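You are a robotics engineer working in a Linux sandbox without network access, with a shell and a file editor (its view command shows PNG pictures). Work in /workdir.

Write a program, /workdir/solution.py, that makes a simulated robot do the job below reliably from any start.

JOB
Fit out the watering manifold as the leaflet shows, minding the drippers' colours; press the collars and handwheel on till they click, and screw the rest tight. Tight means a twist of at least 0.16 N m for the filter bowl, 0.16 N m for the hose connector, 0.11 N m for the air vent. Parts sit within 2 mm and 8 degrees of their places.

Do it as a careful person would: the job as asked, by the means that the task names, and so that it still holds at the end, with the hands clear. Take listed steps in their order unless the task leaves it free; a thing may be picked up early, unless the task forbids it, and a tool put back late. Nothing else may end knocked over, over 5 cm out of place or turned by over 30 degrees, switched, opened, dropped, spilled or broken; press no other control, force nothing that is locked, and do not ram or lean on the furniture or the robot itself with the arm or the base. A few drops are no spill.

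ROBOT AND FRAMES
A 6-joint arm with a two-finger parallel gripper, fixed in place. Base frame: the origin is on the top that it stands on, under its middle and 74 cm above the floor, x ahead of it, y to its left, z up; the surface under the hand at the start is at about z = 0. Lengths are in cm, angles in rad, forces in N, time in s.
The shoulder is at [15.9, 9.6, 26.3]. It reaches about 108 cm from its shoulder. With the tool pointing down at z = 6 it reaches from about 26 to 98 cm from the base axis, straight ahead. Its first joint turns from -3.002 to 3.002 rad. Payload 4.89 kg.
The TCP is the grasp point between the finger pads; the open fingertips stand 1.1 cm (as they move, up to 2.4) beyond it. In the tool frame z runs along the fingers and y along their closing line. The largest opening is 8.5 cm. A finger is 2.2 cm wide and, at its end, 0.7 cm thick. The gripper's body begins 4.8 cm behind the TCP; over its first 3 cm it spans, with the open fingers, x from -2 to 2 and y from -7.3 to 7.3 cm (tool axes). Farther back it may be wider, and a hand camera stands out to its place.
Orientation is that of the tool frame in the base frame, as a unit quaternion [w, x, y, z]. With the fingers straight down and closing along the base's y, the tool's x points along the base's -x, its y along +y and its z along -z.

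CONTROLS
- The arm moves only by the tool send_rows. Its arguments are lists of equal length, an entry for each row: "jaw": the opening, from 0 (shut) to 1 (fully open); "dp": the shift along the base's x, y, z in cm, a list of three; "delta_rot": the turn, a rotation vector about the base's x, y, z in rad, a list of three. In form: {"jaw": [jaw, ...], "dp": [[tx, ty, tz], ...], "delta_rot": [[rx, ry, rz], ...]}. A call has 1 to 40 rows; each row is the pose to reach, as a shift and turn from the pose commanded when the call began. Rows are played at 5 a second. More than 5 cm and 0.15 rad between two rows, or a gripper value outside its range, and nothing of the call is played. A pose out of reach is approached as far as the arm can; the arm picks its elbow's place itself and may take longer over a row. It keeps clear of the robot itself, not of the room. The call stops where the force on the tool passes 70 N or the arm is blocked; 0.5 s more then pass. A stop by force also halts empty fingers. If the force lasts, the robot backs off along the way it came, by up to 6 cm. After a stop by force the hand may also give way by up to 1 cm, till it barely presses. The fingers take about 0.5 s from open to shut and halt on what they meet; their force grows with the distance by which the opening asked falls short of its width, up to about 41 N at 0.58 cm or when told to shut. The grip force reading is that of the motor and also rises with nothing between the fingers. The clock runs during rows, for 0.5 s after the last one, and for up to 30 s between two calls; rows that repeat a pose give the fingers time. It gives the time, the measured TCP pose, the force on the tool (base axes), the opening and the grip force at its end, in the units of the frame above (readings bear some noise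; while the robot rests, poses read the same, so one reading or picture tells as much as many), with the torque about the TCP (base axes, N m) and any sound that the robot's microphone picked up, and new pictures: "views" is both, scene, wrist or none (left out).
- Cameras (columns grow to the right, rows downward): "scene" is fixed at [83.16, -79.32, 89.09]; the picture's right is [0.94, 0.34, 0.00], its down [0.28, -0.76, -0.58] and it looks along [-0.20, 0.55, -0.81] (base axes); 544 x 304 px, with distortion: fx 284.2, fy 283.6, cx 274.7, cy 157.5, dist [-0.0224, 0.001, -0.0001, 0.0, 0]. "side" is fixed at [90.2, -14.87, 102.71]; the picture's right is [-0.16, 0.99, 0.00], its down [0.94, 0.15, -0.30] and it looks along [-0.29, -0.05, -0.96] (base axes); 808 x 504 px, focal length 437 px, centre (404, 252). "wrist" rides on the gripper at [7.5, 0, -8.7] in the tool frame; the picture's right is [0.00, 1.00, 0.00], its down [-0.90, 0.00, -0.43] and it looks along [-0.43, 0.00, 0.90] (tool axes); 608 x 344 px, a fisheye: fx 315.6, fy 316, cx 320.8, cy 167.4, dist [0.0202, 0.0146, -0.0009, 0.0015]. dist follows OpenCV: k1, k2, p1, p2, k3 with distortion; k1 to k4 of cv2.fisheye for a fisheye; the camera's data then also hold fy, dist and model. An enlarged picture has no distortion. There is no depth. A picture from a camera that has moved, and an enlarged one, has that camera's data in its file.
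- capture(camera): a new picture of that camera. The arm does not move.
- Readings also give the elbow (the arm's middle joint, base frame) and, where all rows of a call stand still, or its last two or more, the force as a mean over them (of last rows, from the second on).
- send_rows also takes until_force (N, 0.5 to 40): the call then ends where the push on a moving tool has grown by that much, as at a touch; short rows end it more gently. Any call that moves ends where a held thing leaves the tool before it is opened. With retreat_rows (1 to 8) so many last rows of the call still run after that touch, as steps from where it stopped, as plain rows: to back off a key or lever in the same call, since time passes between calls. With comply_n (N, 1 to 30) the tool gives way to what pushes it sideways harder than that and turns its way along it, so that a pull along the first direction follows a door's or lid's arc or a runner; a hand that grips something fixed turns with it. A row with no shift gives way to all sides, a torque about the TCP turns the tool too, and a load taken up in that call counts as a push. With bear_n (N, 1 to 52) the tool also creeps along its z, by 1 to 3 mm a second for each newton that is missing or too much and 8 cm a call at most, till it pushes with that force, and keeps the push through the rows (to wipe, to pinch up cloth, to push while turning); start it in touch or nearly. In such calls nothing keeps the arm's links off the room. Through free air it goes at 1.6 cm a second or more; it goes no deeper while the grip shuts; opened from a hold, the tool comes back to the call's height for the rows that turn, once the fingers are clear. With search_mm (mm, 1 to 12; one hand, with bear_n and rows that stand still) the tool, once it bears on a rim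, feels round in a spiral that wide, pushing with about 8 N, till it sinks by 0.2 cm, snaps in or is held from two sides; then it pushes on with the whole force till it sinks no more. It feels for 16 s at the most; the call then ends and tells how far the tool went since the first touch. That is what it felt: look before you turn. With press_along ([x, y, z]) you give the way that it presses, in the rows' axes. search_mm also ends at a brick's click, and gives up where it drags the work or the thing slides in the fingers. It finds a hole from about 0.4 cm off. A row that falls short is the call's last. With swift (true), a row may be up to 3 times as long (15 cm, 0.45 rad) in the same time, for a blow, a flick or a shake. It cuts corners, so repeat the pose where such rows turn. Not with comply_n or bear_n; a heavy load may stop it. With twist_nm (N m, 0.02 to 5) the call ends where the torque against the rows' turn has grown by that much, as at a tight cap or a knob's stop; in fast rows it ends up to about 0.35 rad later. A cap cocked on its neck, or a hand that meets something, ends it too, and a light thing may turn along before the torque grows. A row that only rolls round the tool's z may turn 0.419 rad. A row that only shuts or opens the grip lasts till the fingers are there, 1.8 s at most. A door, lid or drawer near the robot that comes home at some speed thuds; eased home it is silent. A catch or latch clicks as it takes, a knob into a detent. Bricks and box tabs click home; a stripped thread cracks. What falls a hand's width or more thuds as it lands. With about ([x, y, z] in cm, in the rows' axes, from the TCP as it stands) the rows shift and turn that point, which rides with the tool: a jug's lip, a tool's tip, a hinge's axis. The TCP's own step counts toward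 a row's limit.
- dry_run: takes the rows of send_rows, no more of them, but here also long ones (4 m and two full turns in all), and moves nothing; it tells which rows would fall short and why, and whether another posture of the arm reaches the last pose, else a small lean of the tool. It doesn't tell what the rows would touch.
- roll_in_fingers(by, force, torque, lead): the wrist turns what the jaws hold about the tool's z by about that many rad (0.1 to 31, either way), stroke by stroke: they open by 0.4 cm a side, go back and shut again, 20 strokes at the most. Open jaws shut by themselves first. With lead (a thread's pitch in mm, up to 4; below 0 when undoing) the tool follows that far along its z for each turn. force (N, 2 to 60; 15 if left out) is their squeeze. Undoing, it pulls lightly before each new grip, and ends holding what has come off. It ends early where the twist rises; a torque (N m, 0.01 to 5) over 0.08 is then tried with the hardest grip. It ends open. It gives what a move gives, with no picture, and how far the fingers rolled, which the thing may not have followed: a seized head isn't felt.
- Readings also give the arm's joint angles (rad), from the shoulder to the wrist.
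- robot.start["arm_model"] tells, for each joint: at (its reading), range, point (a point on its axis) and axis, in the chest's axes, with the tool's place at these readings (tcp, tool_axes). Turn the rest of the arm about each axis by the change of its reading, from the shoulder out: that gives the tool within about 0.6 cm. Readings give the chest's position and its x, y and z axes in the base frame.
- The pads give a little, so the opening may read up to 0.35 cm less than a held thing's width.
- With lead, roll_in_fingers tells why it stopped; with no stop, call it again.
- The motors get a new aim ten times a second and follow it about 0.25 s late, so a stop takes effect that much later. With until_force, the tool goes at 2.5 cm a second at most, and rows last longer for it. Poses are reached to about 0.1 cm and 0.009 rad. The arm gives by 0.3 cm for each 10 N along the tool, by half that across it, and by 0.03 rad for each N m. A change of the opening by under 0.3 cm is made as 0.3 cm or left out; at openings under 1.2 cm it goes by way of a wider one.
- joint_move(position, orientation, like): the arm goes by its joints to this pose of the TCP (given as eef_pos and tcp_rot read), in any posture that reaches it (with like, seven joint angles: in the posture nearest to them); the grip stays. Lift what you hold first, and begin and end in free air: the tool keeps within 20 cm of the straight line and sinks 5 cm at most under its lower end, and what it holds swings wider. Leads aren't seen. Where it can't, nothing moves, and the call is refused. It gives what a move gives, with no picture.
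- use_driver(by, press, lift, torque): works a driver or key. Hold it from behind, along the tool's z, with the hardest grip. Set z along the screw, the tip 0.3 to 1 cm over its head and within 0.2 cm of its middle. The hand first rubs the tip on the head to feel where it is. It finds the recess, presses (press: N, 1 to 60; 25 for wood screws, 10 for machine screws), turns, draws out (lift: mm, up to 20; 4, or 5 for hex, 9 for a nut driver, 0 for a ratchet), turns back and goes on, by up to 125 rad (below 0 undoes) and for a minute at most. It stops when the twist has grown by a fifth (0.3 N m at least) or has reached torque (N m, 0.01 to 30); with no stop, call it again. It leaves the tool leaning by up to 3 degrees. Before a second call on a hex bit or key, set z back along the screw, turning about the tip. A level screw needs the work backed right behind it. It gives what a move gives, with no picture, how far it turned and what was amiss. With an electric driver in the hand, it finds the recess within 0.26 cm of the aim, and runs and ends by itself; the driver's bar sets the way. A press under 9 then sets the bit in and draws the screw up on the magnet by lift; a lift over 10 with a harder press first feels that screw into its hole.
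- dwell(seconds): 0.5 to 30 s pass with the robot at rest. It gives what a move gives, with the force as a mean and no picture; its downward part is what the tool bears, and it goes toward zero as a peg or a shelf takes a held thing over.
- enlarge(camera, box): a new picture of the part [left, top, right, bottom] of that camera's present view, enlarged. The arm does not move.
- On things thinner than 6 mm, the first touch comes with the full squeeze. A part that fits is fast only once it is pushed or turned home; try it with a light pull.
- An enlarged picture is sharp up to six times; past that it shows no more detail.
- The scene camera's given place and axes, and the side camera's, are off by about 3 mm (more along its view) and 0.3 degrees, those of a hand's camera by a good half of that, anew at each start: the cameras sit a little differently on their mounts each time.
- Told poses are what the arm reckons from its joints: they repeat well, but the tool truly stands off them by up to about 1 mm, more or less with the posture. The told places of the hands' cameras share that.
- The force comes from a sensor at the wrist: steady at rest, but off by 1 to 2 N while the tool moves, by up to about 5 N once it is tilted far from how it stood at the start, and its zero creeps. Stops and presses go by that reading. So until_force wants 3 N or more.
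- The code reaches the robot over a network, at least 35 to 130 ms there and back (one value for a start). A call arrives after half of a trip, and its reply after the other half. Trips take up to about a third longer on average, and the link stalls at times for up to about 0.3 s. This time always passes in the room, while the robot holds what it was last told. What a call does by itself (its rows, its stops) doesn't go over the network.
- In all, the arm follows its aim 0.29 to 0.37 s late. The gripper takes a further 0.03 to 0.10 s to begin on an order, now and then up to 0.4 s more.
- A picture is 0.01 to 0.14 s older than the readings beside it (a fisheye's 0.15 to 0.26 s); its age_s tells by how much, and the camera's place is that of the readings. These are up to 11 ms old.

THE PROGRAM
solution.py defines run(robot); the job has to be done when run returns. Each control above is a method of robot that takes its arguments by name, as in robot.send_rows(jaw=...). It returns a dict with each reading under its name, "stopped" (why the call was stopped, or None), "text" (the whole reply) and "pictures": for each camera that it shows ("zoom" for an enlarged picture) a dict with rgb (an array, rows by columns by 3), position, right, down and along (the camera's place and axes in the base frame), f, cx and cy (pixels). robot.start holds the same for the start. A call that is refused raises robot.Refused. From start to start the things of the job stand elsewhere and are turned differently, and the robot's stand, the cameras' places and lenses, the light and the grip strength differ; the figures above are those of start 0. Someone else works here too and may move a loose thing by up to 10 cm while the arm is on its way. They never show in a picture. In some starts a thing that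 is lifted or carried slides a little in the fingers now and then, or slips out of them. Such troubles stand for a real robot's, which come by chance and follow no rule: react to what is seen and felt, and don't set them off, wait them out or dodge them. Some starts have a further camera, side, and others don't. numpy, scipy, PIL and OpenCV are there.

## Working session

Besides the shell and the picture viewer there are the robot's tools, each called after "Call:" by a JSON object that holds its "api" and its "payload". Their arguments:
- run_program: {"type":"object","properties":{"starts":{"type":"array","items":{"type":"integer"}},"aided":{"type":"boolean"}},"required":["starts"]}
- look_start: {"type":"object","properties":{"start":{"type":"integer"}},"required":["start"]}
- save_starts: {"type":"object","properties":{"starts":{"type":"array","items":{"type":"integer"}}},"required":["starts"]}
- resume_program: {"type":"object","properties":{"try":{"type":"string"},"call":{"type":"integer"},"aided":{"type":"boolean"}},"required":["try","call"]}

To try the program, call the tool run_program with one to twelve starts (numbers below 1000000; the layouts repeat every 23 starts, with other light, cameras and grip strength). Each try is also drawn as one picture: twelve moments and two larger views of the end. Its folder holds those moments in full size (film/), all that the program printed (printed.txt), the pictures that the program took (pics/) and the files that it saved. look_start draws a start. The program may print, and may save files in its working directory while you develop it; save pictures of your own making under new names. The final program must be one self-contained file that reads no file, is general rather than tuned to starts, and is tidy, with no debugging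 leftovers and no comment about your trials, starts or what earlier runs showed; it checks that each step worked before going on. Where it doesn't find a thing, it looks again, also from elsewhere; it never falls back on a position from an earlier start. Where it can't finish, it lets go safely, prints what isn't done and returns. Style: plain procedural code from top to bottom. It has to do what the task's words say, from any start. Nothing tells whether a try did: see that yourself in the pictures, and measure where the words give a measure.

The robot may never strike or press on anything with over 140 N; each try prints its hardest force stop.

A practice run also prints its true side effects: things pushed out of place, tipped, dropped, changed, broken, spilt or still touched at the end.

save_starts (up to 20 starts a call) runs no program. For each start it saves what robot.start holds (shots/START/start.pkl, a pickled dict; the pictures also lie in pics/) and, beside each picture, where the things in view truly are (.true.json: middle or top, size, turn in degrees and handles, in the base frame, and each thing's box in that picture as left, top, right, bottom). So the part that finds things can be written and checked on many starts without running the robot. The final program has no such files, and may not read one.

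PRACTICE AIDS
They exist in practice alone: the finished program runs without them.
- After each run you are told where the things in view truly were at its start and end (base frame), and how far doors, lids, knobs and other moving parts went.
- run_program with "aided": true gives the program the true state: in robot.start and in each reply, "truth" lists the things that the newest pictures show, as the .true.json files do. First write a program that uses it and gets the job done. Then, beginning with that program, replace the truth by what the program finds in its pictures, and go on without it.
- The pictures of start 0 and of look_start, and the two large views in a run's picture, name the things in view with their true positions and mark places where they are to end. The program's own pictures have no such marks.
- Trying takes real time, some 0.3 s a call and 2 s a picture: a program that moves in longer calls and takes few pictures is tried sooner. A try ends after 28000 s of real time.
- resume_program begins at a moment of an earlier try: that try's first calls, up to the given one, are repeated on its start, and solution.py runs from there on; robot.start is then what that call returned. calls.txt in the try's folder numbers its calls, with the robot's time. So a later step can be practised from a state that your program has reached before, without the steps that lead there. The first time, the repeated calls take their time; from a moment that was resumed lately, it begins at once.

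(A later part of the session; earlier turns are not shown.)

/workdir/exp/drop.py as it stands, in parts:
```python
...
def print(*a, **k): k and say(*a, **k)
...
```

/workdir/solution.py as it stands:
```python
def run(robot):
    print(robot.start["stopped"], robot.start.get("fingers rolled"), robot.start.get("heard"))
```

```bash
cd /workdir && cp final_073.py solution.py && cmp solution.py runs/074_start1113/solution.py && echo restored; grep -l -i 'crack' runs/0[4-7]*/log.txt | head; python3 - <<'E'
import glob,re,numpy as np
tot={'bowl':[],'conn':[],'vent':[]}
for f in sorted(glob.glob('runs/0[3-7]*_start*/log.txt')):
    cur=0
    for l in open(f):
        m=re.search(r"^\s+roll .*\[(.*?)\] F .*gap ([\d.]+) +(STOP)? *\{'fingers rolled': ([-\d.]+)",l)
        if not m: continue
        cur+=float(m[4])
        if m[3]:
            g=float(m[2]); k='bowl' if g>6 else 'conn' if g>3.95 else 'vent'
            tot[k].append((round(cur,1),f.split('/')[1],l.strip()[-60:])); cur=0
for k,v in tot.items():
    a=np.array([x[0] for x in v]); print(k,len(a),np.percentile(a,[0,5,25,50,75,95,100]).round(1))
    for x in sorted(v)[-5:]: print('   ',x)
E
```

```text
restored
bowl 58 [17.9 18.3 18.6 18.7 18.9 20.  22.9]
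    (19.7, '036_start504', " 0.64] gap 6.99 STOP {'fingers rolled': 2.234, 'strokes': 3}")
    (19.9, '072_start1070', " 0.03] gap 6.94 STOP {'fingers rolled': 2.234, 'strokes': 3}")
    (20.3, '040_start1020', " 0.18] gap 6.96 STOP {'fingers rolled': 1.065, 'strokes': 3}")
    (20.4, '071_start1059', "-1.49] gap 6.96 STOP {'fingers rolled': 2.199, 'strokes': 3}")
    (22.9, '061_start1047', "-0.49] gap 7.08 STOP {'fingers rolled': 3.142, 'strokes': 4}")
conn 61 [ 6.  17.8 18.4 18.6 18.8 19.  21.5]
    (18.9, '072_start1071', "3  0.6 ] gap 4.12 STOP {'fingers rolled': 0.0, 'strokes': 2}")
    (19.0, '040_start1023', " -0.61] gap 4.2 STOP {'fingers rolled': 0.454, 'strokes': 2}")
    (19.0, '072_start1070', "-0.54] gap 4.22 STOP {'fingers rolled': 0.628, 'strokes': 2}")
    (19.1, '036_start491', " 0.15] gap 4.17 STOP {'fingers rolled': 1.466, 'strokes': 3}")
    (21.5, '042_start1024', "-0.57] gap 4.24 STOP {'fingers rolled': 3.159, 'strokes': 4}")
vent 59 [ 6.  17.9 18.4 18.6 18.7 18.9 21.1]
    (18.9, '071_start1058', "-0.28] gap 3.71 STOP {'fingers rolled': 3.229, 'strokes': 4}")
    (18.9, '072_start1077', "3 0.1 ] gap 3.8 STOP {'fingers rolled': 2.304, 'strokes': 3}")
    (19.0, '071_start1059', "-0.36] gap 3.74 STOP {'fingers rolled': 1.885, 'strokes': 3}")
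    (19.5, '036_start498', "-0.53] gap 3.72 STOP {'fingers rolled': 19.53, 'strokes': 8}")
    (21.1, '040_start1022', " 0.98] gap 3.76 STOP {'fingers rolled': 2.269, 'strokes': 3}")
```

```bash
cd /workdir && grep -h -o -i "[^'\"]*twist[^'\"]*" runs/*/printed.txt runs/*/log.txt 2>/dev/null | sed 's/[-0-9.]\+/N/g' | cut -c1-200 | sort | uniq -c | sort -rn | head -20; python3 -c "import ast;ast.parse(open('solution.py').read())" && wc -l solution.py
```

```text
     14 the twist at the wrist rose to the torque asked for
      9 stopped: the twist at the wrist rose to the torque asked for
      2 the twist at the wrist rose to the torque asked for N None
      2       stopped twist (pretended) N [N  N  N]
      1       stopped twist (pretended) N [N  N  N ]
2012 solution.py
```

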